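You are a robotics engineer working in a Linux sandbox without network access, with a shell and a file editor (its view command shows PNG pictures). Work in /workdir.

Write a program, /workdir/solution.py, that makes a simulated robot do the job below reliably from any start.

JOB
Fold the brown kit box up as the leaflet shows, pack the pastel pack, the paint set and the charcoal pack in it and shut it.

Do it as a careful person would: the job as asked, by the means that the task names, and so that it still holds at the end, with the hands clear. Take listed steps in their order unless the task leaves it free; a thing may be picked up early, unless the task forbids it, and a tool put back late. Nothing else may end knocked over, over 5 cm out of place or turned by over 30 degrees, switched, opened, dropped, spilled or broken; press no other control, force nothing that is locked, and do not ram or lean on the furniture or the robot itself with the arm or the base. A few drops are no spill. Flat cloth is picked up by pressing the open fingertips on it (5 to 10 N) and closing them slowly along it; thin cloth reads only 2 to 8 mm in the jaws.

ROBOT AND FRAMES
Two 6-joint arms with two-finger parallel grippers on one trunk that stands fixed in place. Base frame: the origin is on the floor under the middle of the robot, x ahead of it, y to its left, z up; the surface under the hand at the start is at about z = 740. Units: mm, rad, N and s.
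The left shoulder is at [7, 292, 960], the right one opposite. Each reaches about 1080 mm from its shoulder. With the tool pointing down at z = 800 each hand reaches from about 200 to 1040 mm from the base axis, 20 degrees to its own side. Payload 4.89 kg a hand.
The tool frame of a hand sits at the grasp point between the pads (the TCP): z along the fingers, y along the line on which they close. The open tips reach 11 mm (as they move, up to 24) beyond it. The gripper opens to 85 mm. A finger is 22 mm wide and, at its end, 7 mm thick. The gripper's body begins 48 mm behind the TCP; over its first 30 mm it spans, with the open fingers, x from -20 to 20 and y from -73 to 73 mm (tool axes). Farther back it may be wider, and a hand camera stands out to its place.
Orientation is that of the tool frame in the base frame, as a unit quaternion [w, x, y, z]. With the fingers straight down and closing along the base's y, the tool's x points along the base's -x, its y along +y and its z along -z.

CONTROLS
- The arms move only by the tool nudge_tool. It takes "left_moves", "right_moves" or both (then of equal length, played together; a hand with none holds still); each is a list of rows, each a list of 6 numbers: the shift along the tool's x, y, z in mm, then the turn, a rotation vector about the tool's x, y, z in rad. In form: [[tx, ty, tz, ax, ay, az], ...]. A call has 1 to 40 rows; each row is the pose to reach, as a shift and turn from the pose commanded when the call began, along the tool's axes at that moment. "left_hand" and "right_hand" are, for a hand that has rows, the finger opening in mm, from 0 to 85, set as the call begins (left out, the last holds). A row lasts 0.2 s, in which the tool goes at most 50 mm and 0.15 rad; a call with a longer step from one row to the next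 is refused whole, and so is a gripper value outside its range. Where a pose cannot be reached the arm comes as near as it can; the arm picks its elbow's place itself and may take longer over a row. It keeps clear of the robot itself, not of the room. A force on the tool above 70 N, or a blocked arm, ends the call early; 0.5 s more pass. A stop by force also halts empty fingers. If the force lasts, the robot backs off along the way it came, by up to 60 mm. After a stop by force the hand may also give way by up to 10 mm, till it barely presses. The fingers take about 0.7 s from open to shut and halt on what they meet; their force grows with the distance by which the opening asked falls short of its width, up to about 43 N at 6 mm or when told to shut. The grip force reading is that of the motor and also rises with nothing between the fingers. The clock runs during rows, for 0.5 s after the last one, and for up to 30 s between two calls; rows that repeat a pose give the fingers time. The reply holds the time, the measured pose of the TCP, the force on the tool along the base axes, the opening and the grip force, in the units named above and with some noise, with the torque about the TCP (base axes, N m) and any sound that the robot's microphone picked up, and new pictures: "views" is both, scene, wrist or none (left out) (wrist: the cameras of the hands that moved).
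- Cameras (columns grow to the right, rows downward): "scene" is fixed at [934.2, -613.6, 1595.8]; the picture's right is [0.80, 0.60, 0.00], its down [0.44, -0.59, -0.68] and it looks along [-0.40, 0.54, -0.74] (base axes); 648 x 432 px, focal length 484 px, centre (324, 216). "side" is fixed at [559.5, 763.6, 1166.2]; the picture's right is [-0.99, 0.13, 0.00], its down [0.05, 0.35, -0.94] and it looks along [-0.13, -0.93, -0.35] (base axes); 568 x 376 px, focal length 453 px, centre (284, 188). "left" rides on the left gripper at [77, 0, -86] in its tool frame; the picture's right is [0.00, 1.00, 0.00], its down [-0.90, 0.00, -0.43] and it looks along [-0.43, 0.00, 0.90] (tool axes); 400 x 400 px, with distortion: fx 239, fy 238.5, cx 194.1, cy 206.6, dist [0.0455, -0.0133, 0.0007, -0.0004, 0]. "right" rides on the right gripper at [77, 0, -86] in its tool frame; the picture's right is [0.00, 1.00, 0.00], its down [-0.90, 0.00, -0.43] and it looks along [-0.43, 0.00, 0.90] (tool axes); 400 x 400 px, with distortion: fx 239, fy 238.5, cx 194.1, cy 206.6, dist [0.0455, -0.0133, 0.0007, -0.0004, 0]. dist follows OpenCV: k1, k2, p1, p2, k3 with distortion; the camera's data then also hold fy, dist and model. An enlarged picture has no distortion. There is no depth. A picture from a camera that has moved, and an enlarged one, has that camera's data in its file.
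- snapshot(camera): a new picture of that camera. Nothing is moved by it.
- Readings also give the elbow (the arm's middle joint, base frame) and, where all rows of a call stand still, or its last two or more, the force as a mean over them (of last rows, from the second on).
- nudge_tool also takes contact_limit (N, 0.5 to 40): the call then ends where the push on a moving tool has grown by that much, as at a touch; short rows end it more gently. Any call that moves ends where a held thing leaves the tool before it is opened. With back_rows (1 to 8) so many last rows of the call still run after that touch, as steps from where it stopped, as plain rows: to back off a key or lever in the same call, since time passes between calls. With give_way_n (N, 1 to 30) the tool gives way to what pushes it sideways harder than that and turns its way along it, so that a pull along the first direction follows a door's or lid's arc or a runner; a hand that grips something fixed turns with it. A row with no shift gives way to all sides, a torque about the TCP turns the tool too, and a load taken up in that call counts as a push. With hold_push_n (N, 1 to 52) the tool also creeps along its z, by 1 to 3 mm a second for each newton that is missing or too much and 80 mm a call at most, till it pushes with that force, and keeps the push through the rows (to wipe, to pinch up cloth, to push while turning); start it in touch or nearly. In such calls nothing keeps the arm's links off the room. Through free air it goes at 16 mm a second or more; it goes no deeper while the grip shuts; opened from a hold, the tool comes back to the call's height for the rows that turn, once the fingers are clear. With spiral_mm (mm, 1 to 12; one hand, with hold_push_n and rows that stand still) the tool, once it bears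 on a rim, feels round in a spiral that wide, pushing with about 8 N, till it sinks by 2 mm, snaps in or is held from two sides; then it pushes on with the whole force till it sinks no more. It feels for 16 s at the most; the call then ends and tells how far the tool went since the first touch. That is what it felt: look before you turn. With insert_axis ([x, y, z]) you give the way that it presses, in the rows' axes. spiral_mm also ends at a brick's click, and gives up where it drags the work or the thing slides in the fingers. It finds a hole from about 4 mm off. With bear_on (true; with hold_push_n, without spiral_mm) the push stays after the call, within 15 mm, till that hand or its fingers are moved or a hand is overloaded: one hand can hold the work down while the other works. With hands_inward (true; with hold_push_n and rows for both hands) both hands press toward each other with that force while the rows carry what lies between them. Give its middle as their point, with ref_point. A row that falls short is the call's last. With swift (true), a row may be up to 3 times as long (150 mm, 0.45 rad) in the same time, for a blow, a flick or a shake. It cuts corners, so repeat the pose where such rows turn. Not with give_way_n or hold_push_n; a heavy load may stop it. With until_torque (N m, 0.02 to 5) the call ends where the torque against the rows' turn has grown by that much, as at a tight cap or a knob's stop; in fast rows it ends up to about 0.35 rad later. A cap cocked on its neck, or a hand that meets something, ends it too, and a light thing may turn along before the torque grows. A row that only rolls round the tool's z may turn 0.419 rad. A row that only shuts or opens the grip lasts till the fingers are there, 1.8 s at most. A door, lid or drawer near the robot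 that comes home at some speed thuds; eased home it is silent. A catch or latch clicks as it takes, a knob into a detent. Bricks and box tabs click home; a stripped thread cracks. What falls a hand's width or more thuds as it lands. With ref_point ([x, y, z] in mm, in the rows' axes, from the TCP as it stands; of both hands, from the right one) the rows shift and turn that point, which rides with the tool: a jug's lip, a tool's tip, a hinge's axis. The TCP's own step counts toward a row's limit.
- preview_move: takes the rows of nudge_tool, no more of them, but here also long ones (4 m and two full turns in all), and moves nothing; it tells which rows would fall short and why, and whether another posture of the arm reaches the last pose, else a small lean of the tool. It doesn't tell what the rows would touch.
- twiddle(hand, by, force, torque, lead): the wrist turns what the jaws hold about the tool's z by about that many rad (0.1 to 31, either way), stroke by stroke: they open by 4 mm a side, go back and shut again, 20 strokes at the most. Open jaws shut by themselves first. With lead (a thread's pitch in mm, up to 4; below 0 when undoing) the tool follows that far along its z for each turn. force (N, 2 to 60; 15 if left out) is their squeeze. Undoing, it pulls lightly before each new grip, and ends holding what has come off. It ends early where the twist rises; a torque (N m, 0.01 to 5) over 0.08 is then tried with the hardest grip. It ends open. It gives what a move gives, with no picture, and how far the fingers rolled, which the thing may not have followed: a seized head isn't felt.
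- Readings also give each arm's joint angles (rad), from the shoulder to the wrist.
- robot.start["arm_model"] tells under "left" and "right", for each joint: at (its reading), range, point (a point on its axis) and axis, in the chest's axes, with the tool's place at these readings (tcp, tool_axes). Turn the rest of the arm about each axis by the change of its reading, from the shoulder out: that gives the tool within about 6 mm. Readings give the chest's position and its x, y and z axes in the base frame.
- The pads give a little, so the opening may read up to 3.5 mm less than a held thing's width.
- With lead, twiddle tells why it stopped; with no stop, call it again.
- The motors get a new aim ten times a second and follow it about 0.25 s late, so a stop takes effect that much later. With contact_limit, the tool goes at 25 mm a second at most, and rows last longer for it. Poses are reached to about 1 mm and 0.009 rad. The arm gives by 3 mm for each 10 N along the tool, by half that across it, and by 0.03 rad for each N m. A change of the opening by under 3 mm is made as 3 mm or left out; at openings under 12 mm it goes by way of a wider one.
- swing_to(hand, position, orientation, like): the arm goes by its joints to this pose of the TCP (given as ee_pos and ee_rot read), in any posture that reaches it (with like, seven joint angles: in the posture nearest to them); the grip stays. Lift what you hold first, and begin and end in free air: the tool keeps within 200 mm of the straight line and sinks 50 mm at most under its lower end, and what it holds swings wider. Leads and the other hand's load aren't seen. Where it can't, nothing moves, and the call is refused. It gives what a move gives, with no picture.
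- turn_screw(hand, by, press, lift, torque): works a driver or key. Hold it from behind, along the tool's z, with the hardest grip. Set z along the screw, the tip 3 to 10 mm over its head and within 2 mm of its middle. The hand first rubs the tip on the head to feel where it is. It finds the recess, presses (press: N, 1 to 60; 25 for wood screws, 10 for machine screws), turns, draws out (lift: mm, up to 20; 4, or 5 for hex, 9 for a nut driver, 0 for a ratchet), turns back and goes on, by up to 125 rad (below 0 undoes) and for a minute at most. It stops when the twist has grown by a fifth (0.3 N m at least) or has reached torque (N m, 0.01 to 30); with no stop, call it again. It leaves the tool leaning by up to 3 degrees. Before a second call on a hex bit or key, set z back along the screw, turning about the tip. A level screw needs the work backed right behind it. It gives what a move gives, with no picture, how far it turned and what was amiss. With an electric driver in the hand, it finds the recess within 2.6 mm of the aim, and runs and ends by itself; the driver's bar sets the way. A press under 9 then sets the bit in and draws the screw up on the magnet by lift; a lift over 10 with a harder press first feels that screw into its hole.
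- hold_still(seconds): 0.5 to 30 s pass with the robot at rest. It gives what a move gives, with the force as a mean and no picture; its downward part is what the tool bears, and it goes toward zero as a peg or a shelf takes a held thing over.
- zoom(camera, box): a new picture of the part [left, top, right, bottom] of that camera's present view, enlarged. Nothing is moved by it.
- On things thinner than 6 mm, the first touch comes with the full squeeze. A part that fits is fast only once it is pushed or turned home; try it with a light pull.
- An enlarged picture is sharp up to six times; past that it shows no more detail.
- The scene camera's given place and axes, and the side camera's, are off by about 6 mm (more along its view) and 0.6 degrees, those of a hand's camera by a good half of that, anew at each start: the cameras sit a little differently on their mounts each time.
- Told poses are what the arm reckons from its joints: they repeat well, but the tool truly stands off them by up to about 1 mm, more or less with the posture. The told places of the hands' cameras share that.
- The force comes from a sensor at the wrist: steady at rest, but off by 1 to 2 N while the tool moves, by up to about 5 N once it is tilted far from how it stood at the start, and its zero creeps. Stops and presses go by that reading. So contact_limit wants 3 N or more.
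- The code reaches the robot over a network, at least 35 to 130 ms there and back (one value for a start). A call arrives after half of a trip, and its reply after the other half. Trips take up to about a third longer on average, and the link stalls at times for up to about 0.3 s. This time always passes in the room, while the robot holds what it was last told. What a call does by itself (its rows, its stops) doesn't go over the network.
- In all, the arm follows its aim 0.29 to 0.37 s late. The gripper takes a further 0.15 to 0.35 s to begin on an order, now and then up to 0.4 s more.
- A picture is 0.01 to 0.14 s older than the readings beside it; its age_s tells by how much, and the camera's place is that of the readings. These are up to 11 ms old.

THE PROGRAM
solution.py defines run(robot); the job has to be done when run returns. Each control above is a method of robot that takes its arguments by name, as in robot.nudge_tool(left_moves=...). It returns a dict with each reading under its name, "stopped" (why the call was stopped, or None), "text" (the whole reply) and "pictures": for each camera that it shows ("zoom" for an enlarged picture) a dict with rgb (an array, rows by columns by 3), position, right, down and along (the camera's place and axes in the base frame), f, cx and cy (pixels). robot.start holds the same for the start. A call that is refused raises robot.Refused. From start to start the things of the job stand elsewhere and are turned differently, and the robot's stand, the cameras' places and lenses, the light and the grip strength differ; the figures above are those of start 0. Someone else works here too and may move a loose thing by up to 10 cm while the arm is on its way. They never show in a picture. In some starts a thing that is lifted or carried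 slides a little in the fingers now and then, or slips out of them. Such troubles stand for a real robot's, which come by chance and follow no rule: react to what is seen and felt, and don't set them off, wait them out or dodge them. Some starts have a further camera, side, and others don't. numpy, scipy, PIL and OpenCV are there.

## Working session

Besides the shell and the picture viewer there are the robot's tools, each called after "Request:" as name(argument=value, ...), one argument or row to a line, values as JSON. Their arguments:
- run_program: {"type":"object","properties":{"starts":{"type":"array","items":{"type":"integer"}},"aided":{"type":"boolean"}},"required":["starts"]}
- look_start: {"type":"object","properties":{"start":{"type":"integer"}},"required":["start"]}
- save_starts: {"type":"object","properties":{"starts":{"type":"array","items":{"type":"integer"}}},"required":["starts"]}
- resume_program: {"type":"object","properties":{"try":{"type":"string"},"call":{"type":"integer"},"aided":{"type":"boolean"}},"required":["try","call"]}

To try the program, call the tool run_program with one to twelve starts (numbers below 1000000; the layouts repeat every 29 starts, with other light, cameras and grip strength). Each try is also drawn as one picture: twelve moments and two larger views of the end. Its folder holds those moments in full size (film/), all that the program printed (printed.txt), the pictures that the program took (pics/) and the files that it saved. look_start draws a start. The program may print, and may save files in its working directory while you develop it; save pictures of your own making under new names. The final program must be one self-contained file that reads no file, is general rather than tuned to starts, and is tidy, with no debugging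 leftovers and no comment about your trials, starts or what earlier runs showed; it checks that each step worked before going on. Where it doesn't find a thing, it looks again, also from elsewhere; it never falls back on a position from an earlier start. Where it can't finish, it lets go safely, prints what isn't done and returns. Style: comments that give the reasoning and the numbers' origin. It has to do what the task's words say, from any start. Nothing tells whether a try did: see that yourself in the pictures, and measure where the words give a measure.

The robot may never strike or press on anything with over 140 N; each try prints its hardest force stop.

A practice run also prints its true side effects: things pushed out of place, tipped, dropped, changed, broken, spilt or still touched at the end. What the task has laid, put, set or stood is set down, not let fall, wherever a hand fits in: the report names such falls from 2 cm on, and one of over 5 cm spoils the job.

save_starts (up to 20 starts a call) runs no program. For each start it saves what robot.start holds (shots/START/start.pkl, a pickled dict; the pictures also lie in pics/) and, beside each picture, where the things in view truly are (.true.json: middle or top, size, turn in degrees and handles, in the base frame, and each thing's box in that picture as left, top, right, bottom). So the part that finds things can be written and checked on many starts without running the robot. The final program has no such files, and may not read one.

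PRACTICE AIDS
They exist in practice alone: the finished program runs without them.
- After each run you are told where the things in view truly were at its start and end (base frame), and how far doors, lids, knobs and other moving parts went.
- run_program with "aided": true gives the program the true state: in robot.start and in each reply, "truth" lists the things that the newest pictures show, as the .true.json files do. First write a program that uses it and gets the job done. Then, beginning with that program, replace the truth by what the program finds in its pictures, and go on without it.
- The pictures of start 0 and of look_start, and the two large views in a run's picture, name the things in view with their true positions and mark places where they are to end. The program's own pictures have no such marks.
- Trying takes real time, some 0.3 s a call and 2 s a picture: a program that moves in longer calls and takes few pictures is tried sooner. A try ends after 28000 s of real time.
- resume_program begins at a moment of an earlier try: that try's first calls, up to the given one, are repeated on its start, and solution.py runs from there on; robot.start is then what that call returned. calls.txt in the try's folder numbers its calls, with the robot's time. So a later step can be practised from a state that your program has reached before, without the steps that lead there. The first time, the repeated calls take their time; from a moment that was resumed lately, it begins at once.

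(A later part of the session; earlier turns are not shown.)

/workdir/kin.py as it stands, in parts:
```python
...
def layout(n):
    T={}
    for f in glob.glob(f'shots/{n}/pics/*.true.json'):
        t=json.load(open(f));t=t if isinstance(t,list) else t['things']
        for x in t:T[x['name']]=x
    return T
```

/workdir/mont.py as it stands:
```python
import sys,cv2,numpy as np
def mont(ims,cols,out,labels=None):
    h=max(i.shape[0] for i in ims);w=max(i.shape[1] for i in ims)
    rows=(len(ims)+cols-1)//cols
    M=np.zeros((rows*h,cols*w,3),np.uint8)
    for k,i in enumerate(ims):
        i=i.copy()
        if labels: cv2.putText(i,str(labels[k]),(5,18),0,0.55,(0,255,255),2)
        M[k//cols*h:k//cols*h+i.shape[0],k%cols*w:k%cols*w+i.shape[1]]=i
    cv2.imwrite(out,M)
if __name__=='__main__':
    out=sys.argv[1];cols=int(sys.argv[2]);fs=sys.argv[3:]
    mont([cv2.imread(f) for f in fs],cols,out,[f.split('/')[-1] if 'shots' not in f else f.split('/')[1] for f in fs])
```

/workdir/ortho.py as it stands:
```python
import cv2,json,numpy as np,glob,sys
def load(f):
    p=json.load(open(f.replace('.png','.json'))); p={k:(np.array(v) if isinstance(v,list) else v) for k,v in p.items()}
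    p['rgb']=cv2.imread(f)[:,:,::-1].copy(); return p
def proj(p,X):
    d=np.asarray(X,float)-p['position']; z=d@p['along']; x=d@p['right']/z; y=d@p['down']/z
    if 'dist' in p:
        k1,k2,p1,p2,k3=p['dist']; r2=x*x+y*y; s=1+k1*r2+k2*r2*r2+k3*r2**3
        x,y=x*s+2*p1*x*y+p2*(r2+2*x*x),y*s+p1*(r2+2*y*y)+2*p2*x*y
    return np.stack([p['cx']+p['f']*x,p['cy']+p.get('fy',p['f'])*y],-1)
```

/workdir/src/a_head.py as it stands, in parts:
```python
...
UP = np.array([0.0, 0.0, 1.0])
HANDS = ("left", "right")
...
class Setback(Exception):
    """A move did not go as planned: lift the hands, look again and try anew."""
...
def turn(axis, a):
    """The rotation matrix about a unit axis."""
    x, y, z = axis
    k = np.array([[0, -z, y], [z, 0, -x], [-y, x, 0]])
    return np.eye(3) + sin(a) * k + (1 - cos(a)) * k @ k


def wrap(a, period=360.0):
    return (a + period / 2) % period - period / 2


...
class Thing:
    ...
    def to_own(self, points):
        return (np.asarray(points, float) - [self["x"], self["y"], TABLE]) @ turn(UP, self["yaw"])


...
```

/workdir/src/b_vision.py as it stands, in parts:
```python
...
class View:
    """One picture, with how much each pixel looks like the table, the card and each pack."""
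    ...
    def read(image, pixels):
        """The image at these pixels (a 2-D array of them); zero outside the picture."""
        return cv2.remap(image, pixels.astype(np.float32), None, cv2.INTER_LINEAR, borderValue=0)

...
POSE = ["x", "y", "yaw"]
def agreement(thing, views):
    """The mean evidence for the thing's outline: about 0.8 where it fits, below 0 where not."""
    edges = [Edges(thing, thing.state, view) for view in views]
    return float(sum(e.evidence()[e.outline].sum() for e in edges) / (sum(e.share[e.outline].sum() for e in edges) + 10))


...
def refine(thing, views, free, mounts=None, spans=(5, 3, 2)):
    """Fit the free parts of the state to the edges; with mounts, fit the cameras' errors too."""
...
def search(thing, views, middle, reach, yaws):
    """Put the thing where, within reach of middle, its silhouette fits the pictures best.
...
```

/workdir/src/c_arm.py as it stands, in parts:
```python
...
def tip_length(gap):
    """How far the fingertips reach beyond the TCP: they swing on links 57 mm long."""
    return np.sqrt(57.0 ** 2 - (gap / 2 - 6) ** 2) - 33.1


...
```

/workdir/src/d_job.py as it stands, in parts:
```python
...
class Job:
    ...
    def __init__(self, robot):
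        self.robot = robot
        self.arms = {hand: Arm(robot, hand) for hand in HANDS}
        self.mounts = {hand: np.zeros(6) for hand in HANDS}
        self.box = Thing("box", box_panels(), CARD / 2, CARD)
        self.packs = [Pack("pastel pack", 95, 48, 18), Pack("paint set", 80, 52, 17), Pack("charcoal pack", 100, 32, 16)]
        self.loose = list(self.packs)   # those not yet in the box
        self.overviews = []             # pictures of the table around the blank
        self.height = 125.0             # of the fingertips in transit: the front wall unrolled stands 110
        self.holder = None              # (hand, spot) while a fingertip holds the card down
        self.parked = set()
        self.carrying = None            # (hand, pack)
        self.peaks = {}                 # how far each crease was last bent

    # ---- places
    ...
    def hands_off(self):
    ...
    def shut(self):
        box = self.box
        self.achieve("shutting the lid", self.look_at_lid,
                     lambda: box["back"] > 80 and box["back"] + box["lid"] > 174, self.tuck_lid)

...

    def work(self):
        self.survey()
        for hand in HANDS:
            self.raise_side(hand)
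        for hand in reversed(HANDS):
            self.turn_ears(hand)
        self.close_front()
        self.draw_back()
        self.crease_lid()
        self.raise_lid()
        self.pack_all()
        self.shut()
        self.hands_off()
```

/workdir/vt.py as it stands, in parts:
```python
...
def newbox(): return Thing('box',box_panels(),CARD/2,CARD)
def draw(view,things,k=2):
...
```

```bash
cd /workdir; cat pre.py; cat mk.sh; cat vt.py; cat zs.sh; cat kin.py; cat arms.py; ls runs; ls runs/033*; cat shots/2/pics/000_scene.true.json | head -c 3000
```

```text
def resumed(robot,holder=None,f=25):
    b=Y(robot); b.last=robot.snapshot(camera='side'); b.last=robot.hold_still(seconds=0.5); b.frame(); b.ang('resumed')
    if holder: b.cmd[holder]=(b.meas(holder)[0]-Z*0.3*f,b.meas(holder)[1])
    return b
def lookall(b):
    b.up('left'); b.up('right')
    b.move(left=b.at([60,170,260],b.lean(90,0,10)),right=b.at([-20,-170,260],b.lean(-90,0,-10)),views='both',quiet=True); b.frame(); b.ang('look')
cat lib1.py lib2.py lib3.py lib4.py pre.py t.py > solution.py
import pickle,time,json,glob,sys
exec(open('src/a_head.py').read()); exec(open('src/b_vision.py').read())
from ortho import load
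from mont import mont
from kin import layout
np.set_printoptions(precision=1,suppress=True,linewidth=160)
def newbox(): return Thing('box',box_panels(),CARD/2,CARD)
def draw(view,things,k=2):
    im=cv2.resize(view.data['rgb'][:,:,::-1],None,fx=k,fy=k,interpolation=cv2.INTER_CUBIC)
    im=np.ascontiguousarray(np.where(cv2.resize(view.free,None,fx=k,fy=k)[...,None]>0.5,im,im//2+np.uint8([40,0,0])))
    for t in things:
        e=Edges(t,t.state,view); ev=e.evidence()
        for p,o,s in zip(e.at,e.outline,ev/np.maximum(e.share,1e-6)):
            c=(0,255,0) if s>0.3 and o else (255,255,0) if s>0.1 else (0,0,255) if s<-0.1 else (255,0,255)
            cv2.circle(im,tuple(np.int32(((p+0.5)*k-0.5)*16)),14,c,-1,cv2.LINE_AA,4)
    return im
# montage of the zoom shots of a run
python3 mont.py v/a.png ${2:-4} runs/$1*/z*.png; python3 -c "
import cv2;i=cv2.imread('v/a.png');k=min(1,1600/i.shape[1]);cv2.imwrite('v/a.png',cv2.resize(i,None,fx=k,fy=k,interpolation=cv2.INTER_AREA))"
import numpy as np,pickle,json,glob
from scipy.spatial.transform import Rotation as Rot
def fk(m,q):
    R=np.eye(3);t=np.zeros(3);P=[];A=[]
    for i in range(7):
        p=R@m['point'][i]+t;a=R@np.array(m['axis'][i]);P.append(p);A.append(a)
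        D=Rot.from_rotvec(a*(q[i]-m['at'][i])).as_matrix();R=D@R;t=D@(t-p)+p
    return R@m['tcp']+t+[0,0,960],R@np.array(m['tool_axes']).T,np.array(P)+[0,0,960],np.array(A)
def ik(m,p,R,q=None):
    q=np.array(m['at'] if q is None else q,float)
    for k in range(60):
        t,Q,P,A=fk(m,q);e=np.r_[p-t,300*Rot.from_matrix(R@Q.T).as_rotvec()]
        if np.linalg.norm(e)<0.1:break
        J=np.vstack([np.cross(A,t-P).T,300*A.T]);d=np.linalg.solve(J.T@J+100*np.eye(7),J.T@e);q+=d*min(1,0.4/np.abs(d).max())
    return q,np.linalg.norm(e)
def layout(n):
    T={}
    for f in glob.glob(f'shots/{n}/pics/*.true.json'):
        t=json.load(open(f));t=t if isinstance(t,list) else t['things']
        for x in t:T[x['name']]=x
    return T
from kin import *
M=pickle.load(open('shots/2/start.pkl','rb'))['arm_model']
def caps(h,q,g=0):
    t,R,P,A=fk(M[h],q); x,y,z=R.T
    c=t-z*242                       # wrist centre
    w2=P[5]; w1=P[4]; n=(w1-w2)/np.linalg.norm(w1-w2); a5=(c-w2)/np.linalg.norm(c-w2)
    el=P[3]; el=el-n*((el-w1)@n); sh=np.array([60,420*(1 if h=='left' else -1),960.])
    return {'fore':(el,w1,42),'w1':(w1-n*15,w2-n*15*0,42),'w1b':(w1-n*60,w1+n*15,42),'w2':(w2-a5*15,c,42),'w3':(c-z*15,t-z*110,42),
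            'kn':(t-z*70+y*(50+g*.12),t-z*70-y*(50+g*.12),18),'kn2':(t-z*25+y*(16+g/2),t-z*25-y*(16+g/2),14),'fing':(t+z*12,t-z*90,13+g/4),'cam':(t-z*110+x*30,t+x*80-z*100,22),'box':(t-z*92-x*40,t-z*115-x*40,20),
            'upper':(sh-n*138,el-n*131,56)}
def sd(a,b,c,d):
    s=np.linspace(0,1,25)[:,None]; P=a+(b-a)*s; u=d-c; t=np.clip((P-c)@u/(u@u),0,1)[:,None]; return np.linalg.norm(P-c-t*u,axis=1).min()
def clear(qL,qR,gL=0,gR=0):
    L,R=caps('left',qL,gL),caps('right',qR,gR)
    return min((round(sd(a[0],a[1],b[0],b[1])-a[2]-b[2]),i,j) for i,a in L.items() for j,b in R.items())
def solve(h,p,R):
    # start from a posture whose roll is near the wanted one
    m=M[h]; best=None
    for roll in (-2,0,2):
        q0=np.array(m['at'],float); q0[6]=roll; q,e=ik(m,p,R,q0); q[6]=(q[6]+np.pi)%(2*np.pi)-np.pi
        if e<1 and abs(q[5]-1.57)<1.4: return q,e
        if best is None or e<best[1]: best=(q,e)
    return best
if __name__=='__main__':
    import re
    for o in pickle.load(open('runs/032_start2/prev.pkl','rb')):
        k=re.search(r'\(row (\d+): ([^;]*); short by ([\d.]+)',o['text'])
        if k and 'other arm' in k.group(2):
            i=int(k.group(1))-1; print(i,k.group(3),[clear(o['qL'],solve('right',*o['P'][j])[0]) for j in (max(i-1,0),i)])
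        elif not k: print('free',min(clear(o['qL'],solve('right',*P)[0]) for P in o['P'][::4]))
003_start5
004_start5
005_start5
006_start5
007_start5
008_start5
009_start5
010_start5
011_start5
012_start5
013_start5
014_start5
015_start2
016_start2
017_start2
018_start2
019_start2
020_start2
021_start0
022_start2
023_start2
024_start2
025_start2
026_start2
027_start2
028_start2
029_start2
030_start2
031_start2
032_start2
033_start2
calls.txt
film
film.png
pics
printed.txt
solution.py
z01_packed_side.png
z02_packed_scene.png
z03_up_side.png
z04_up_scene.png
z05_a140_side.png
z06_a140_scene.png
z07_a178_side.png
z08_a178_scene.png
z09_pressed_side.png
z10_pressed_scene.png
z11_end_side.png
z12_end_scene.png
{"time_s": 0.0, "things": [{"name": "brown kit box", "centre": [425.0, -108.0, 741.0], "size": [172.0, 129.0, 2.0], "yaw": -73.0, "tilt": 0, "foot_top_z": [740.0, 742.0], "box": [273, 225, 365, 292]}, {"name": "pastel pack", "centre": [359.0, 138.0, 749.0], "size": [95.0, 48.0, 18.0], "yaw": -92.0, "tilt": 0, "foot_top_z": [740.0, 758.0], "box": [351, 321, 390, 376]}, {"name": "brown kit box inside", "top": [426.0, -108.0, 742.0], "size": [146.0, 96.0], "yaw": -73.0}, {"name": "paint set", "centre": [342.0, -332.0, 748.0], "size": [80.0, 52.0, 17.0], "yaw": 124.0, "tilt": 0, "foot_top_z": [740.0, 757.0], "box": [325, 177, 364, 204]}, {"name": "charcoal pack", "centre": [499.0, -355.0, 748.0], "size": [100.0, 32.0, 16.0], "yaw": -172.0, "tilt": 0, "foot_top_z": [740.0, 756.0], "box": [255, 181, 300, 198]}, {"name": "brown kit box left lid wing", "centre": [568.0, 44.0, 741.0], "handles": [[575.0, 65.0, 741.0]], "moves": "turns", "axis": [0.95, 0.3, 0.0], "pivot": [571.0, 24.0, 741.0], "now": 0.0, "shut_open": [90.0, 0.0], "box": [206, 299, 270, 333]}, {"name": "brown kit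 box lid", "centre": [595.0, -55.0, 741.0], "moves": "turns", "axis": [0.3, -0.95, 0.0], "pivot": [537.0, -73.0, 741.0], "now": -0.0, "shut_open": [90.0, 0.0], "box": [187, 246, 272, 318]}, {"name": "brown kit box left back ear", "centre": [478.0, 26.0, 741.0], "handles": [[502.0, 22.0, 741.0]], "moves": "turns", "axis": [0.3, -0.95, 0.0], "pivot": [451.0, 18.0, 741.0], "now": 0.0, "shut_open": [90.0, 0.0], "box": [272, 292, 312, 317]}, {"name": "brown kit box back wall", "centre": [512.0, -81.0, 741.0], "moves": "turns", "axis": [0.3, -0.95, 0.0], "pivot": [487.0, -89.0, 741.0], "now": -0.0, "shut_open": [90.0, 0.0], "box": [247, 239, 301, 300]}, {"name": "brown kit box lid flap", "centre": [675.0, -30.0, 741.0], "handles": [[690.0, -26.0, 741.0]], "moves": "turns", "axis": [0.3, -0.95, 0.0], "pivot": [654.0, -37.0, 741.0], "now": -0.0, "shut_open": [90.0, 0.0], "box": [164, 262, 203, 320]}, {"name": "brown kit box left side", "centre": [391.0, 0.0, 741.0], "moves": "turns", "axis": [0.95, 0.3, 0.0], "pivot": [399.0, -26.0, 741.0], "now": -0.0, "shut_open": [90.0, 0.0], "box": [302, 274, 377, 312]}, {"name": "brown kit box right lid wing", "centre": [629.0, -152.0, 741.0], "handles": [[647.0, -165.0, 741.0]], "moves": "turns", "axis": [-0.95, -0.3, 0.0], "pivot": [620.0, -134.0, 741.0], "now": 0.0, "shut_open": [90.0, 0.0], "box": [189, 239, 245, 260]}, {"name": "brown kit box right back ear", "centre": [545.0, -188.0, 741.0], "handles": [[564.0, -178.0, 741.0]], "moves": "turns", "axis": [0.3, -0.95, 0.0], "pivot": [518.0, -197.0, 741.0], "now": 0.0, "shut_open": [90.0, 0.0], "box": [241, 225, 273, 245]}, {"name": "brown kit box right side", "centre": [458.0, -216.0, 741.0], "moves": "turns", "axis": [-0.95, -0.3, 0.0], "pivot": [450.0, -190.0, 741.0], "now": -0.0, "shut_open":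 [90.0, 0.0], "box": [266, 212, 329, 238]}, {"name": "leaflet", "centre": [860.0, -158.0, 873.0], "size"
```

```bash
cd /workdir; sed -n 1,80p lib1.py; head -c 1500 runs/033*/calls.txt; cat reach.py
```

```text
import numpy as np, cv2, json, pickle
from scipy.spatial.transform import Rotation as Rot
np.set_printoptions(precision=1,suppress=True,linewidth=160)
def q2R(q): return Rot.from_quat([q[1],q[2],q[3],q[0]]).as_matrix()
def R2q(R):
    q=Rot.from_matrix(R).as_quat(); return [q[3],q[0],q[1],q[2]]
DOWN=np.array([[-1,0,0],[0,1,0],[0,0,-1.]])
rad=np.radians
def Rz(a): return Rot.from_rotvec([0,0,rad(a)]).as_matrix()
def Ry(a): return Rot.from_rotvec([0,rad(a),0]).as_matrix()
def Rx(a): return Rot.from_rotvec([rad(a),0,0]).as_matrix()
H=('left','right')
class B:
    def __init__(s,robot):
        s.r=robot; s.last=robot.start; s.n=0
        s.cmd={h:s.meas(h) for h in H}
    def meas(s,h): return np.array(s.last[h+'_ee_pos'],float),q2R(s.last[h+'_ee_rot'])
    def F(s,h): return np.array(s.last[h+'_wrist_force'])
    def move(s,left=None,right=None,lg=None,rg=None,step=40,astep=0.14,quiet=False,**kw):
        W={h:w for h,w in zip(H,(left,right)) if w is not None}
        W={h:([w] if isinstance(w,tuple) else w) for h,w in W.items()}
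        m=max(len(w) for w in W.values())
        P={h:[] for h in W}; prev={h:s.cmd[h] for h in W}
        for i in range(m):
            n=1; seg={}
            for h,w in W.items():
                p,R=w[min(i,len(w)-1)]; p=np.array(p,float); p0,R0=prev[h]
                rv=Rot.from_matrix(R0.T@R).as_rotvec(); seg[h]=(p0,R0,p-p0,rv); prev[h]=(p,R)
                n=max(n,int(np.ceil(np.linalg.norm(p-p0)/step-1e-6)),int(np.ceil(np.linalg.norm(rv)/astep-1e-6)))
            for h,(p0,R0,d,rv) in seg.items():
                P[h]+=[(p0+d*k/n,R0@Rot.from_rotvec(rv*k/n).as_matrix()) for k in range(1,n+1)]
        N=len(next(iter(P.values())))
        views=kw.pop('views',None)
        for a in range(0,N,40):
            arg=dict(kw); start=dict(s.cmd)
            if views and a+40>=N: arg['views']=views
            for h in P:
                p0,R0=s.cmd[h]
                arg[h+'_moves']=[[float(x) for x in list(R0.T@(p-p0))+list(Rot.from_matrix(R0.T@R).as_rotvec())] for p,R in P[h][a:a+40]]
                g=lg if h=='left' else rg
                if g is not None and a==0: arg[h+'_hand']=g
            s.last=s.r.nudge_tool(**arg); s.n+=1
            for h in P: s.cmd[h]=P[h][a:a+40][-1]
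            if s.last['stopped']:
                import re
                why=s.last['stopped']; k=re.search(r'row (\d+)',why)
                for h in P:
                    s.cmd[h]=s.meas(h)
                    if k and "row's line" in why:
                        pts=[start[h]]+P[h][a:a+40]; i=int(k.group(1)); best=None
                        for j in range(1,i+1):
                            d=pts[j][0]-pts[j-1][0]; t=np.clip((s.meas(h)[0]-pts[j-1][0])@d/max(d@d,1e-9),0,1)
                            q=pts[j-1][0]+t*d; e=np.linalg.norm(q-s.meas(h)[0])
                            if best is None or e<=best[0]: best=(e,q,pts[j-1][1]@Rot.from_rotvec(t*Rot.from_matrix(pts[j-1][1].T@pts[j][1]).as_rotvec()).as_matrix())
                        s.cmd[h]=best[1:]
                break
        if not quiet:
            print(f"#{s.n} t={s.last['time']}",*[f"{h[0]} cmd{prev[h][0]} err{s.meas(h)[0]-prev[h][0]} F{s.F(h)} g{s.last[h+'_finger_gap']}" for h in P],(s.last['stopped'] or '')[:75], s.last.get('sound',''))
        return s.last
    def ang(s,tag=''):
        T=s.last.get('truth')
        if T is None: print('no truth'); return
        T=T['things'] if isinstance(T,dict) else T
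        short=lambda n:''.join(w[0] if w in('left','right','front','back') else w[:4] for w in n.split()[3:])
        seen=s.__dict__.setdefault('seen',{}); out=[]
        for t in sorted(T,key=lambda t:t['name']):
            if 'now' in t and abs(t['now']-seen.get(t['name'],0))>1.4: seen[t['name']]=t['now']; out.append(f"{short(t['name'])}={t['now']:.0f}")
            if 'yaw' in t and 'centre' in t:
                c=np.r_[t['centre'],t['yaw'],t.get('tilt',0)]
                if np.abs(c-seen.setdefault(t['name'],c)).max()>1.5: seen[t['name']]=c; out.append(f"{t['name']}@{c}")
        print(' ',tag,f"t{s.last['time']:.0f} L",s.F('left').round(0),'R',s.F('right').round(0),*out)
    def A(s,name):
        return [t['now'] for t in s.last['truth'] if t['name']=='brown kit box '+name][0]
1 3.5 s nudge_tool
2 5.3 s nudge_tool
3 7.2 s nudge_tool
4 9.5 s nudge_tool
5 11.7 s nudge_tool
6 13.4 s nudge_tool
7 14.8 s nudge_tool
8 16.4 s nudge_tool
9 18.5 s nudge_tool
10 19.8 s nudge_tool
11 21.1 s nudge_tool
12 22.5 s nudge_tool
13 24.2 s nudge_tool
14 27.9 s nudge_tool
15 33.8 s nudge_tool
16 54.4 s hold_still
17 57.4 s nudge_tool
18 58.5 s nudge_tool
19 59.9 s nudge_tool
20 61.6 s nudge_tool
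21 64.0 s nudge_tool
22 65.9 s nudge_tool
23 68.0 s nudge_tool
24 70.0 s nudge_tool
25 71.9 s nudge_tool
26 78.5 s hold_still
27 81.4 s nudge_tool
28 82.9 s nudge_tool
29 84.8 s nudge_tool
30 86.5 s nudge_tool
31 88.9 s nudge_tool
32 90.8 s nudge_tool
33 92.9 s nudge_tool
34 94.8 s nudge_tool
35 96.8 s nudge_tool
36 103.4 s hold_still
37 106.3 s nudge_tool
38 107.7 s nudge_tool
39 109.2 s nudge_tool
40 110.7 s nudge_tool
41 112.5 s nudge_tool
42 118.0 s hold_still
43 119.3 s nudge_tool
44 120.7 s nudge_tool
45 122.2 s nudge_tool
46 123.9 s nudge_tool
47 125.9 s nudge_tool
48 127.8 s nudge_tool
49 130.1 s nudge_tool
50 131.7 s nudge_tool
51 133.4 s nudge_tool
52 134.7 s nudge_tool
53 136.4 s nudge_tool
54 138.5 s nudge_tool
55 139.8 s nudge_tool
56 141.2 s nudge_tool
57 142.9 s nudge_tool
58 146.6 s nudge_tool
59 148.1 s nudge_tool
60 149.1 s nudge_tool
61 150.8 s nudge_tool
62 152.1 s nudge_tool
63 153.7 s nudge_tool
64 155.8 s nudge_tool
65 157.1 s nudge_tool
66 158.4 s nudge_tool
67 159.8 s nudge_tool
68 161.5 s nudge_tool
69 165.2 s nudge_tool
70 166.7 s nudge_tool
71 167.6from kin import *
exec(open('lib1.py').read());exec(open('lib2.py').read());exec(open('lib3.py').read())
M=pickle.load(open('shots/2/start.pkl','rb'))['arm_model']
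b=X.__new__(X)
for n in range(29):
    T=layout(n);t=T['brown kit box'];b.O=np.array(t['centre'][:2]+[740.]);b.yaw=t['yaw']+90;b.Rb=Rz(b.yaw)
    out=[]
    for h in H:
        sg=SG[h]
        for p,R in(([0,150*sg,0],b.lean(90*sg,0,0)),([-110,100*sg,0],b.lean(90*sg,-6,10*sg)),([-165,95*sg,0],b.lean(90*sg,0,0)),([-165,95*sg,0],b.lean(90*sg,0,15*sg))):
            q,e=ik(M[h],*b.at(p,R));out.append(f"{q[3]:.2f}"+('!' if e>1 else ''))
        out.append('|')
    L=T.get('leaflet')
    lf=f"leaf {(b.Rb.T@(np.array(L['centre'])-b.O))[:2].round()} {round(L['yaw']+90-b.yaw)}" if L else ''
    print(n,b.O[:2],round(b.yaw),*out,lf,[ (b.Rb.T@(np.array(T[k]['centre'])-b.O))[:2].round().astype(int).tolist() for k in('pastel pack','paint set','charcoal pack') if k in T])
```

```bash
cd /workdir; python3 - <<'E'
import re
s=open('src/d_job.py').read()
i=s.index('    def work(self):')
s=s[:i]+'''    def steps(self):
        """The job in order, as (what it does, function, arguments)."""
        return ([("finding the blank and the packs", self.survey, ())]
                + [(f"raising the {hand} side", self.raise_side, (hand,)) for hand in HANDS]
                + [(f"turning in the {hand} ears", self.turn_ears, (hand,)) for hand in reversed(HANDS)]
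                + [("locking the front wall", self.close_front, ()),
                   ("making room for the lid", self.draw_back, ()),
                   ("folding the flap and the wings", self.crease_lid, ()),
                   ("raising the lid", self.raise_lid, ()),
                   ("packing", self.pack_all, ()),
                   ("shutting the lid", self.shut, ())])


'''
s=s.replace("""        self.carrying = None            # (hand, pack)
""","""        self.carrying = None            # (hand, pack)
        self.grasp_offset = 0.0         # of the fingers from the carried pack's middle, along it
""")
open('src/d_job.py','w').write(s)
s=open('src/a_head.py').read().replace('import re\n\n','')
open('src/a_head.py','w').write(s)
E
cat > src/e_run.py <<'E'
def run(robot):
    job = Job(robot)
    steps = job.steps()
    try:
        while steps:
            _, step, arguments = steps[0]
            step(*arguments)
            steps.pop(0)
        print("The box is folded, packed and shut.")
    except (Unfinished, Setback, robot.Refused) as trouble:
        print(f"Stopped: {trouble}. Not done: {', '.join(what for what, *_ in steps)}.")
    try:
        job.hands_off()
    except (Setback, robot.Refused) as trouble:
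        print(f"The hands are not clear: {trouble}.")
E
cat > src/z_dev.py <<'E'
import pickle, base64, traceback, time as _time, sys
np.set_printoptions(precision=1, suppress=True, linewidth=200)
class Spy:
    def __init__(s, robot, n0=0):
        s.r = robot; s.start = robot.start; s.Refused = robot.Refused; s.n = n0; s.f = open('log.txt', 'w'); s.T = {}; s.t = 0; s.job = None; s.last = robot.start
        s.note(robot.start)
    def log(s, *a): print(*a, file=s.f, flush=True)
    def note(s, o):
        T = o.get('truth')
        if T:
            for t in (T['things'] if isinstance(T, dict) else T): s.T[t['name']] = t
    def __getattr__(s, name):
        fn = getattr(s.r, name)
        def call(**kw):
            s.n += 1
            fr = sys._getframe(1); who = []
            while fr and len(who) < 4:
                if fr.f_code.co_name not in ('<lambda>', 'call', 'run', 'achieve', 'w'): who.append(fr.f_code.co_name + (':%d' % fr.f_lineno if len(who) else ''))
                fr = fr.f_back
            try: o = fn(**kw)
            except s.Refused as e:
                s.log(f'#{s.n} REFUSED', name, e, who); raise
            s.note(o); s.t = o.get('time', s.t)
            h = 'left' if 'left_moves' in kw or kw.get('hand') == 'left' else 'right'
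            if name == 'preview_move':
                if 'fall short' in o['text']: s.log(f'#{s.n} preview {h}', '<'.join(who[1:]), o['text'][:260].replace('\n', ' '))
            elif name in ('nudge_tool', 'hold_still', 'swing_to'):
                s.last = o
                p = np.array(o[h + '_ee_pos']); heard = o['text'][o['text'].find('heard'):][:40].split('\n')[0] if 'heard' in o['text'] else ''
                try:
                    w, x, y, z = o[h + '_ee_rot']; R = Rotation.from_quat([x, y, z, w]).as_matrix(); g = o[h + '_finger_gap']
                    p = s.job.box.to_own(p + R[:, 2] * tip_length(g)); Y = turn(UP, s.job.box['yaw'])
                except Exception: Y = np.eye(3)
                s.log(f"  #{s.n} t{s.t:.0f} {h[0]} {'<'.join(who[1:])} tip{p} F{(np.array(o[h + '_wrist_force']) @ Y)} g{o[h + '_finger_gap']:.1f}", ('STOP ' + o['stopped'][:150]) if o['stopped'] else '', heard)
            return o
        return call
    def compare(s, tag):
        j = s.job; b = j.box; out = []
        t = s.T.get('brown kit box')
        if t: out.append(f"dpos {np.array([b['x'], b['y']]) - t['centre'][:2]} dyaw {wrap(b['yaw'] - t['yaw'] - 90):.1f}" + (f" tilt {t['tilt']}" if t.get('tilt') else ''))
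        names = {'front': 'front wall', 'top': 'wall top', 'inner': 'inner wall', 'back': 'back wall', 'flap': 'lid flap', 'left wing': 'left lid wing', 'right wing': 'right lid wing'}
        for k in list(b.panels)[1:]:
            t = s.T.get('brown kit box ' + names.get(k, k)); now = t['now'] if t else None
            if abs(b[k]) > 1 or (now is not None and abs(now) > 1.5):
                out.append(''.join(w[0] if w in ('left', 'right') or (w in ('front', 'back') and ' ' in k) else w[:4] for w in k.split()) + f"={b[k]:.0f}" + (f"/{now:.0f}" if now is not None else ''))
        for p in j.packs:
            t = s.T.get(p.name)
            if t:
                d = np.array([p['x'], p['y']]) - t['centre'][:2]; a = wrap(p['yaw'] - t['yaw'], 180)
                if np.abs(d).max() > 1.5 or abs(a) > 2 or t.get('tilt') or tag.startswith('survey'): out.append(f"{p.name[:5]} d{d} {a:.0f}" + (f" tilt {t['tilt']}" if t.get('tilt') else ''))
        s.log(f'LOOK #{s.n} t{s.t:.0f} {tag} box({b["x"]:.0f},{b["y"]:.0f},{b["yaw"]:.0f})', *out)

def state_of(j):
    return dict(box=dict(j.box.state), packs=[dict(p.state) for p in j.packs], loose=[j.packs.index(p) for p in j.loose], aims={h: a.aim for h, a in j.arms.items()},
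                plain={k: v for k, v in j.__dict__.items() if k not in ('robot', 'arms', 'box', 'packs', 'loose', 'overviews', 'carrying')})
def restore(j, S):
    j.box.state.update(S['box']); j.loose = [j.packs[i] for i in S['loose']]; j.__dict__.update(S['plain'])
    for p, st in zip(j.packs, S['packs']): p.state.update(st)
    for h, a in j.arms.items(): a.aim = S['aims'][h]
    j.overviews = []

def run(robot):
    S = pickle.loads(base64.b64decode(RESUME)) if RESUME else None
    spy = Spy(robot, S['n'] if S else 0); job = spy.job = Job(spy)
    if S: restore(job, S)
    def wrapm(name):
        fn = getattr(Job, name)
        def w(self, *a, **k):
            pre = dict(self.box.state); t0 = _time.process_time(); ok = 'FAIL'
            try:
                r = fn(self, *a, **k); ok = ''; return r
            finally:
                ag = ''
                if name == 'read_box':
                    ag = f'ag {agreement(self.box, a[0]):.2f}'
                    pickle.dump(dict(pre=pre, post=dict(self.box.state), views=[(v.camera, v.data) for v in a[0]], args=a[1:], kw=k, mounts=self.mounts, T=dict(spy.T), packs=[dict(p.state) for p in self.packs]), open(f'look_{spy.n:04d}.pkl', 'wb'))
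                if name == 'survey':
                    ag = str({h: m for h, m in self.mounts.items()})
                    pickle.dump(dict(post=dict(self.box.state), views=[(v.camera, v.data) for v in self.overviews], mounts=self.mounts, T=dict(spy.T), packs=[dict(p.state) for p in self.packs]), open(f'survey.pkl', 'wb'))
                spy.compare(f'{name} {ok} {ag} cpu{_time.process_time() - t0:.1f}')
        setattr(Job, name, w)
    for name in ('read_box', 'survey', 'find_pack'): wrapm(name)
    init = Setback.__init__
    def loud(self, *a): init(self, *a); spy.log(f'SETBACK #{spy.n} t{spy.t:.0f}', *a)
    Setback.__init__ = loud
    steps = list(enumerate(job.steps()))[S['step'] if S else 0:]
    try:
        for i, (what, step, arguments) in steps:
            if i > LAST: break
            spy.log(f'STEP {i} #{spy.n} t{spy.t:.0f} {what}')
            pickle.dump({**state_of(job), 'n': spy.n, 'step': i}, open(f'ck_{i}.pkl', 'wb'))
            step(*arguments)
        print('done', spy.n, spy.t); spy.log('DONE', spy.n, spy.t)
    except Exception as e:
        print('FAILED', what, repr(e)); spy.log('FAILED', what, traceback.format_exc())
    try:
        if LAST > 20: job.hands_off()
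        o = spy.snapshot(camera='scene'); spy.compare('end')
    except Exception as e: spy.log('END FAILED', traceback.format_exc())
E
cat > mk.py <<'E'
# python3 mk.py final | dev [last] | res RUN STEP [last]
import sys,glob,base64,pickle
a=sys.argv[1:]
s=''.join(open(f'src/{n}.py').read() for n in('a_head','b_vision','c_arm','d_job'))
if a[0]=='final': s+=open('src/e_run.py').read()
else:
    res='';last=99
    if a[0]=='res':
        d=glob.glob(f'runs/{a[1]}*')[0]; raw=open(f'{d}/ck_{a[2]}.pkl','rb').read(); res=base64.b64encode(raw).decode(); print(d,'call',pickle.loads(raw)['n'])
        if len(a)>3: last=int(a[3])
    elif len(a)>1: last=int(a[1])
    s+=f'RESUME={res!r}\nLAST={last}\n'+open('src/z_dev.py').read()
open('solution.py','w').write(s); compile(s,'solution.py','exec')
E
tail -c 200 src/a_head.py | cat -A | tail -4; python3 mk.py dev; python3 -m pyflakes solution.py 2>&1 | head; sed -i 's/\[x\]//' /dev/null; ls shots/2/pics
```

```text
        self.state.update(dict.fromkeys(list(panels)[1:], -90.0))$
        self.length, self.width, self.height = length, width, height$
$
$
python3.13: No module named pyflakes
000_left.json
000_left.png
000_left.true.json
000_right.json
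000_right.png
000_right.true.json
000_scene.json
000_scene.png
000_scene.true.json
000_side.json
000_side.png
000_side.true.jsonsed: couldn't edit /dev/null: not a regular file
```

```bash
cd /workdir; cat > t1.py <<'E'
from vt import *
for n in range(29):
    S=pickle.load(open(f'shots/{n}/start.pkl','rb')); T=layout(n); t=T['brown kit box']; out=[]
    for drop in ((),('side',)):
        if drop and 'side' not in S['pictures']: continue
        b=newbox(); views=[View(k,d) for k,d in S['pictures'].items() if k not in drop]
        sc=search(b,views,(480,0),300,np.arange(-180,180,5.0))
        out.append(f"{sc:.2f} {np.array([b['x'],b['y']])-t['centre'][:2]} {wrap(b['yaw']-t['yaw']-90):.0f}")
    print(n,*out,sep=' | ')
E
python3 t1.py
```

```text
0 | 3.65 [ 0. -4.] 0 | 2.51 [0. 0.] 0
1 | 3.18 [0. 0.] 1 | 1.93 [-4.  0.] 1
2 | 3.48 [  3. -12.] 3 | 2.46 [-1. -8.] 3
3 | 3.20 [ 1. -7.] -1 | 2.02 [-7. -3.] -1
4 | 3.22 [-8. -1.] -1 | 2.05 [-8. -5.] -1
5 | 3.02 [3. 2.] 0 | 2.09 [-5. 10.] 0
6 | 2.80 [ 3. 10.] -4 | 2.07 [ -5. -10.] 1
7 | 3.20 [ 1. -1.] 2 | 2.02 [5. 7.] -3
8 | 3.88 [2. 7.] 0 | 2.66 [-2. 11.] 0
9 | 2.61 [8. 0.] 0 | 1.41 [4. 8.] 0
10 | 3.21 [-1. -5.] 2 | 1.96 [-1. -5.] 2
11 | 3.69 [-2.  4.] -1 | 2.60 [2. 8.] 4
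12 | 3.61 [ 2. -3.] -1 | 2.33 [-2. -3.] -1
13 | 3.38 [ 7. -7.] 2 | 2.40 [ 11. -15.] 2
14 | 3.13 [8. 3.] -1 | 2.27 [ 4. -1.] -1
15 | 3.56 [  7. -12.] 2 | 2.30 [ 7. -8.] 2
16 | 3.35 [-3. 12.] 0 | 2.23 [-7.  4.] 0
17 | 3.26 [1. 3.] 0 | 2.02 [-3.  7.] 0
18 | 3.79 [ 5. -5.] 1 | 2.57 [ 9. -5.] 1
19 | 3.40 [2. 1.] -1 | 2.22 [-6. -3.] -1
20 | 3.32 [ 4. -3.] 2 | 2.04 [8. 5.] -3
21 | 3.57 [ 6. -6.] 0 | 2.27 [ 2. -6.] 0
22 | 3.20 [19. -9.] -1 | 2.00 [ 19. -13.] -1
23 | 3.21 [0. 7.] -2 | 2.03 [0. 7.] -2
24 | 3.50 [ 4. -7.] 0 | 2.23 [ 4. -7.] 0
25 | 3.29 [0. 1.] 3 | 2.05 [0. 9.] -2
26 | 2.98 [ 13. -11.] -2 | 1.95 [13. -3.] -2
27 | 3.61 [-2.  7.] -1 | 2.34 [-6.  3.] -1
28 | 3.37 [-2. -1.] -2 | 2.20 [-2. -1.] -2
```

Request:
run_program(
  starts=[2],
  aided=true,
)

```text
start 2: the program ran to its end; ended at 233 s after 189 calls; force stops 0; side effects: none; picture: runs/034_start2/film.png
truly, at the start (base frame, mm): brown kit box middle [425.0, -108.0, 741.0], turned -73.0 degrees; pastel pack middle [359.0, 138.0, 749.0], turned -92.0 degrees; brown kit box inside top [426.0, -108.0, 742.0], turned -73.0 degrees; paint set middle [342.0, -332.0, 748.0], turned 124.0 degrees; charcoal pack middle [499.0, -355.0, 748.0], turned -172.0 degrees; brown kit box left lid wing middle [568.0, 44.0, 741.0], turned to 0.0 degrees (shut 90.0, open 0.0); brown kit box lid middle [595.0, -55.0, 741.0], turned to -0.0 degrees (shut 90.0, open 0.0); brown kit box left back ear middle [478.0, 26.0, 741.0], turned to 0.0 degrees (shut 90.0, open 0.0); brown kit box back wall middle [512.0, -81.0, 741.0], turned to -0.0 degrees (shut 90.0, open 0.0); brown kit box lid flap middle [675.0, -30.0, 741.0], turned to -0.0 degrees (shut 90.0, open 0.0); brown kit box left side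 middle [391.0, 0.0, 741.0], turned to -0.0 degrees (shut 90.0, open 0.0); brown kit box right lid wing middle [629.0, -152.0, 741.0], turned to 0.0 degrees (shut 90.0, open 0.0); brown kit box right back ear middle [545.0, -188.0, 741.0], turned to 0.0 degrees (shut 90.0, open 0.0); brown kit box right side middle [458.0, -216.0, 741.0], turned to -0.0 degrees (shut 90.0, open 0.0); leaflet middle [860.0, -158.0, 873.0], turned -108.0 degrees; brown kit box left front ear middle [304.0, -28.0, 741.0], turned to -0.0 degrees (shut 90.0, open 0.0)
truly, at the end (base frame, mm): brown kit box middle [425.0, -108.0, 741.0], turned -73.0 degrees; pastel pack middle [359.0, 138.0, 749.0], turned -92.0 degrees; brown kit box inside top [426.0, -108.0, 742.0], turned -73.0 degrees; paint set middle [342.0, -332.0, 748.0], turned 124.0 degrees; charcoal pack middle [499.0, -355.0, 748.0], turned -172.0 degrees; brown kit box left back ear middle [478.0, 26.0, 741.0], turned to 0.0 degrees (shut 90.0, open 0.0); brown kit box right front ear middle [371.0, -242.0, 741.0], turned to -0.0 degrees (shut 90.0, open 0.0); brown kit box left side middle [391.0, 0.0, 741.0], turned to -0.0 degrees (shut 90.0, open 0.0); brown kit box left lid wing middle [568.0, 44.0, 741.0], turned to 0.0 degrees (shut 90.0, open 0.0); brown kit box right side middle [458.0, -216.0, 741.0], turned to -0.0 degrees (shut 90.0, open 0.0); brown kit box right back ear middle [545.0, -188.0, 741.0], turned to 0.0 degrees (shut 90.0, open 0.0); brown kit box left front ear middle [304.0, -28.0, 741.0], turned to -0.0 degrees (shut 90.0, open 0.0); brown kit box back wall middle [512.0, -81.0, 741.0], turned to -0.0 degrees (shut 90.0, open 0.0); brown kit box front wall middle [338.0, -135.0, 741.0], turned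 to -0.0 degrees (shut 90.0, open 0.0); brown kit box wall top middle [310.0, -144.0, 741.0], turned to -0.0 degrees (shut 90.0, open 0.0); brown kit box lid middle [595.0, -55.0, 741.0], turned to -0.0 degrees (shut 90.0, open 0.0)
truly, parts that move: brown kit box left lid wing turns from 90 (shut) to 0 (open) degrees: 0 at the start, 0 to 0 on the way, 0 at the end; brown kit box lid turns from 90 (shut) to 0 (open) degrees: -0 at the start, -0 to -0 on the way, -0 at the end; brown kit box left back ear turns from 90 (shut) to 0 (open) degrees: 0 at the start, 0 to 0 on the way, 0 at the end; brown kit box back wall turns from 90 (shut) to 0 (open) degrees: -0 at the start, -0 to -0 on the way, -0 at the end; brown kit box lid flap turns from 90 (shut) to 0 (open) degrees: -0 at the start, -0 to -0 on the way, -0 at the end; brown kit box left side turns from 90 (shut) to 0 (open) degrees: -0 at the start, -0 to -0 on the way, -0 at the end; brown kit box right lid wing turns from 90 (shut) to 0 (open) degrees: 0 at the start, 0 to 0 on the way, 0 at the end; brown kit box right back ear turns from 90 (shut) to 0 (open) degrees: 0 at the start, 0 to 0 on the way, 0 at the end
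FAILED finding the blank and the packs Unfinished('the kit box was not found')
```

```bash
cd /workdir; head -60 runs/034*/log.txt | cut -c1-260; tail -12 runs/034*/log.txt; ls runs/034*/ runs/034*/pics | head -40; head -12 runs/034*/calls.txt
```

```text
STEP 0 #0 t0 finding the blank and the packs
  #2 t4 r travel:536<travel:604<park:611 tip[-111.3 -310.5  269. ] F[-0.  -0.3  0.3] g85.2  
  #4 t7 l travel:536<travel:604<look:634 tip[  0.1 245.  349.6] F[0.3 0.2 0. ] g85.2  
  #7 t10 l travel:536<travel:604<look:634 tip[ 53.6  16.3 231.6] F[ 0.4  0.9 -0.1] g85.2  
  #10 t13 l travel:536<travel:604<look:634 tip[  0.5  58.8 148.9] F[0.5 0.8 0.1] g85.2  
  #13 t17 l travel:536<travel:604<look:634 tip[ 36.2   0.2 201.2] F[ 0.   0.  -0.1] g85.2  
  #16 t20 l travel:536<travel:604<look:634 tip[ 54.1  24.3 231.9] F[ 0.4  0.2 -0.1] g85.2  
  #19 t27 l travel:536<travel:604<park:611 tip[114.9 309.3 268.9] F[0.2 0.2 0.2] g85.2  
  #21 t30 r travel:536<travel:604<look:634 tip[   0.2 -244.3  349.7] F[-0.1 -0.3  0.4] g85.2  
  #24 t33 r travel:536<travel:604<look:634 tip[ 54.7 -16.7 232.1] F[-0.1  0.4  0.6] g85.2  
  #27 t36 r travel:536<travel:604<look:634 tip[  0.1 -59.3 148.7] F[0.1 0.9 0.3] g85.2  
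  #30 t40 r travel:536<travel:604<look:634 tip[ 35.9   0.1 200.9] F[-0.1 -0.9  0.1] g85.2  
  #33 t43 r travel:536<travel:604<look:634 tip[ 55.1 -23.9 231.7] F[-0.2 -0.2 -0.3] g85.2  
  #36 t49 r travel:536<travel:604<park:611 tip[-110.6 -311.3  269.4] F[0.3 0.2 0.3] g85.2  
  #38 t53 l travel:536<travel:604<sweep_table:642 tip[  8.2 175.1 349.6] F[ 0.4  0.6 -0.4] g85.2  
  #41 t56 l travel:536<travel:604<sweep_table:642 tip[180.4 121.8 348.9] F[0.2 0.4 0.1] g85.2  
  #44 t59 l travel:536<travel:604<sweep_table:642 tip[245.5 331.3 350.3] F[ 0.4 -0.2 -0.2] g85.2  
  #47 t61 l travel:536<travel:604<sweep_table:642 tip[ 74.2 384.1 347.9] F[ 0.5  0.3 -0.3] g85.2  
  #50 t65 l travel:536<travel:604<park:611 tip[104.1 313.2 270.2] F[0.4 0.4 0.4] g85.2  
  #52 t68 r travel:536<travel:604<sweep_table:642 tip[-27.4  60.8 348.2] F[-0.  -0.8 -0.1] g85.2  
  #55 t71 r travel:536<travel:604<sweep_table:642 tip[144.6   6.1 350.2] F[-0.4  0.2  0. ] g85.2  
  #58 t74 r travel:536<travel:604<sweep_table:642 tip[  79.2 -203.3  349.5] F[-0.2 -0.2  0.1] g85.2  
  #61 t76 r travel:536<travel:604<sweep_table:642 tip[ -93.3 -150.4  349.8] F[ 0.3 -0.6 -0.1] g85.2  
  #64 t80 r travel:536<travel:604<park:611 tip[ -93.4 -316.9  269.9] F[ 0.1 -0.6  0.1] g85.2  
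  #66 t84 l travel:536<travel:604<look:634 tip[ -0.4 245.6 349.9] F[0.6 0.8 0.2] g85.2  
  #69 t87 l travel:536<travel:604<look:634 tip[ 54.6  16.5 231.6] F[0.4 0.4 0.7] g85.2  
  #72 t89 l travel:536<travel:604<look:634 tip[ -0.9  58.7 148.8] F[0.8 0.4 0.7] g85.2  
  #75 t93 l travel:536<travel:604<look:634 tip[ 36.8   0.3 201. ] F[ 0.3  0.6 -0.1] g85.2  
  #78 t97 l travel:536<travel:604<look:634 tip[ 55.1  23.2 232.1] F[0.5 0.  0. ] g85.2  
  #81 t103 l travel:536<travel:604<park:611 tip[114.2 309.4 268.7] F[ 0.1 -0.4  0.2] g85.2  
  #83 t106 r travel:536<travel:604<look:634 tip[   0.6 -244.7  349. ] F[-0.2 -0.5 -0.2] g85.2  
  #86 t110 r travel:536<travel:604<look:634 tip[ 54.5 -17.  231.9] F[-0.3  0.   0.2] g85.2  
  #89 t112 r travel:536<travel:604<look:634 tip[  1.1 -58.5 148.8] F[-0.   0.5  0.6] g85.2  
  #92 t116 r travel:536<travel:604<look:634 tip[ 35.6   0.2 200. ] F[ 0.1 -0.5  0.3] g85.2  
  #95 t120 r travel:536<travel:604<look:634 tip[ 55.8 -24.3 232. ] F[-0.4 -0.6 -0.2] g85.2  
  #98 t125 r travel:536<travel:604<park:611 tip[-111.5 -310.   271.2] F[-0.2 -0.   0. ] g85.2  
  #100 t130 l travel:536<travel:604<sweep_table:642 tip[  7.7 175.  348.9] F[0.7 0.7 0.6] g85.2  
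  #103 t132 l travel:536<travel:604<sweep_table:642 tip[180.7 120.6 349.5] F[ 0.4 -0.1  0.1] g85.2  
  #106 t135 l travel:536<travel:604<sweep_table:642 tip[246.1 331.4 349.3] F[0.5 0.  0.1] g85.2  
  #109 t138 l travel:536<travel:604<sweep_table:642 tip[ 74.  384.7 349.4] F[0.4 0.1 0. ] g85.2  
  #112 t141 l travel:536<travel:604<park:611 tip[104.1 313.3 269.6] F[0.2 0.4 0.3] g85.2  
  #114 t145 r travel:536<travel:604<sweep_table:642 tip[-26.8  59.9 350.4] F[-0.3 -1.   0. ] g85.2  
  #117 t148 r travel:536<travel:604<sweep_table:642 tip[143.9   5.6 348. ] F[-0.1 -1.1 -0.1] g85.2  
  #120 t150 r travel:536<travel:604<sweep_table:642 tip[  79.7 -203.1  349. ] F[ 0.1 -0.1  0.2] g85.2  
  #123 t153 r travel:536<travel:604<sweep_table:642 tip[ -93.4 -150.   348.4] F[ 0.3 -0.5  0. ] g85.2  
  #126 t156 r travel:536<travel:604<park:611 tip[ -93.3 -317.   270.5] F[-0.  -0.4 -0.1] g85.2  
  #128 t160 l travel:536<travel:604<look:634 tip[ -0.3 245.1 349.9] F[ 0.8  0.  -0.1] g85.2  
  #131 t163 l travel:536<travel:604<look:634 tip[ 54.3  16.3 232.6] F[0.3 0.5 0. ] g85.2  
  #134 t166 l travel:536<travel:604<look:634 tip[  0.3  58.6 148.7] F[0.5 0.3 0.5] g85.2  
  #137 t170 l travel:536<travel:604<look:634 tip[ 35.6   0.3 200.5] F[0.7 0.2 0.2] g85.2  
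  #140 t173 l travel:536<travel:604<look:634 tip[ 55.2  23.  232.1] F[0.3 0.2 0. ] g85.2  
  #143 t180 l travel:536<travel:604<park:611 tip[114.6 309.9 268.4] F[ 0.2  0.2 -0.1] g85.2  
  #145 t183 r travel:536<travel:604<look:634 tip[  -0.2 -244.7  350.1] F[-0.  -0.3 -0.2] g85.2  
  #148 t186 r travel:536<travel:604<look:634 tip[ 54.5 -16.3 232.8] F[-0.1 -0.6  0.4] g85.2  
  #151 t188 r travel:536<travel:604<look:634 tip[  0.2 -59.  148.6] F[-0.3  0.7  0. ] g85.2  
  #154 t192 r travel:536<travel:604<look:634 tip[ 36.8   0.  200.9] F[-0.1 -0.4 -0.5] g85.2  
  #157 t196 r travel:536<travel:604<look:634 tip[ 55.  -24.  231.6] F[-0.4 -0.3 -0.6] g85.2  
  #160 t202 r travel:536<travel:604<park:611 tip[-111.7 -310.4  270. ] F[ 0.1 -0.4  0.5] g85.2  
  #162 t206 l travel:536<travel:604<sweep_table:642 tip[  9.2 175.3 349.9] F[0.7 0.8 0.1] g85.2  
  #165 t209 l travel:536<travel:604<sweep_table:642 tip[180.  120.3 349.2] F[0.2 0.2 0.2] g85.2  
LOOK #188 t233 survey FAIL {'left': array([0., 0., 0., 0., 0., 0.]), 'right': array([0., 0., 0., 0., 0., 0.])} cpu8.6 box(424,-109,17) dpos [-0.8 -1.5] dyaw 0.4 paste d[-359. -138.] -88 paint d[-342.  332.] 56 charc d[-499.  355.] -8
FAILED finding the blank and the packs Traceback (most recent call last):
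  File "solution.py", line 1410, in run
    step(*arguments)
    ~~~~^^^^^^^^^^^^
  File "solution.py", line 1389, in w
    r = fn(self, *a, **k); ok = ''; return r
  File "solution.py", line 671, in survey
    raise Unfinished("the kit box was not found")
<run_path>.Unfinished: the kit box was not found

LOOK #189 t233 end box(424,-109,17) dpos [-0.8 -1.5] dyaw 0.4 paste d[-359. -138.] -88 paint d[-342.  332.] 56 charc d[-499.  355.] -8
runs/034_start2/:
calls.txt
ck_0.pkl
film
film.png
log.txt
pics
printed.txt
solution.py
survey.pkl

runs/034_start2/pics:
000_left.json
000_left.png
000_right.json
000_right.png
000_scene.json
000_scene.png
000_side.json
000_side.png
006_left.json
006_left.png
009_left.json
009_left.png
013_left.json
013_left.png
016_left.json
016_left.png
020_left.json
020_left.png
026_right.json
026_right.png
030_right.json
030_right.png
033_right.json
033_right.png
037_right.json
037_right.png
040_right.json
040_right.png
1 0.9 s preview_move
2 4.1 s nudge_tool
3 4.1 s preview_move
4 7.3 s nudge_tool
5 7.3 s snapshot
6 7.4 s preview_move
7 10.4 s nudge_tool
8 10.4 s snapshot
9 10.5 s preview_move
10 12.7 s nudge_tool
11 12.8 s snapshot
12 12.9 s preview_move
```

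```bash
cd /workdir; cat > t4.py <<'E'
from vt import *
import os
fs=sorted(glob.glob('runs/034_start2/pics/*.png'))[4:14]
views=[View('left' if 'left' in f else 'right',load(f)) for f in fs]
b=newbox(); b.state.update(x=428,y=-120,yaw=20); m={h:np.zeros(6) for h in HANDS}
search(b,views,(b['x'],b['y']),130,b['yaw']+np.arange(-30,31,2.)); print(b['x'],b['y'],b['yaw'])
refine(b,views,POSE,spans=(10,6));print(b['x'],b['y'],b['yaw']);refine(b,views,POSE,m);print(b['x'],b['y'],b['yaw'],m)
print([round(agreement(b,[v]),2) for v in views])
mont([draw(v,[b],1) for v in views],5,'v/a.png')
E
cat ortho.py | head -20; python3 t4.py
```

```text
import cv2,json,numpy as np,glob,sys
def load(f):
    p=json.load(open(f.replace('.png','.json'))); p={k:(np.array(v) if isinstance(v,list) else v) for k,v in p.items()}
    p['rgb']=cv2.imread(f)[:,:,::-1].copy(); return p
def proj(p,X):
    d=np.asarray(X,float)-p['position']; z=d@p['along']; x=d@p['right']/z; y=d@p['down']/z
    if 'dist' in p:
        k1,k2,p1,p2,k3=p['dist']; r2=x*x+y*y; s=1+k1*r2+k2*r2*r2+k3*r2**3
        x,y=x*s+2*p1*x*y+p2*(r2+2*x*x),y*s+p1*(r2+2*y*y)+2*p2*x*y
    return np.stack([p['cx']+p['f']*x,p['cy']+p.get('fy',p['f'])*y],-1)
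428.0 -108.0 18.0
425.7112829170074 -108.80418805543589 17.39338878180816
424.2447913501581 -109.31452848257743 17.389631320374782 {'left': array([-1.3, -0.1,  0.2,  0. ,  0.1,  0.1]), 'right': array([ 2.1, -0.1, -0.2, -0.3,  0.1, -0.1])}
[0.89, 0.93, -0.45, 0.9, -0.47, 0.89, 0.21, -0.45, 0.9, 0.59]
```

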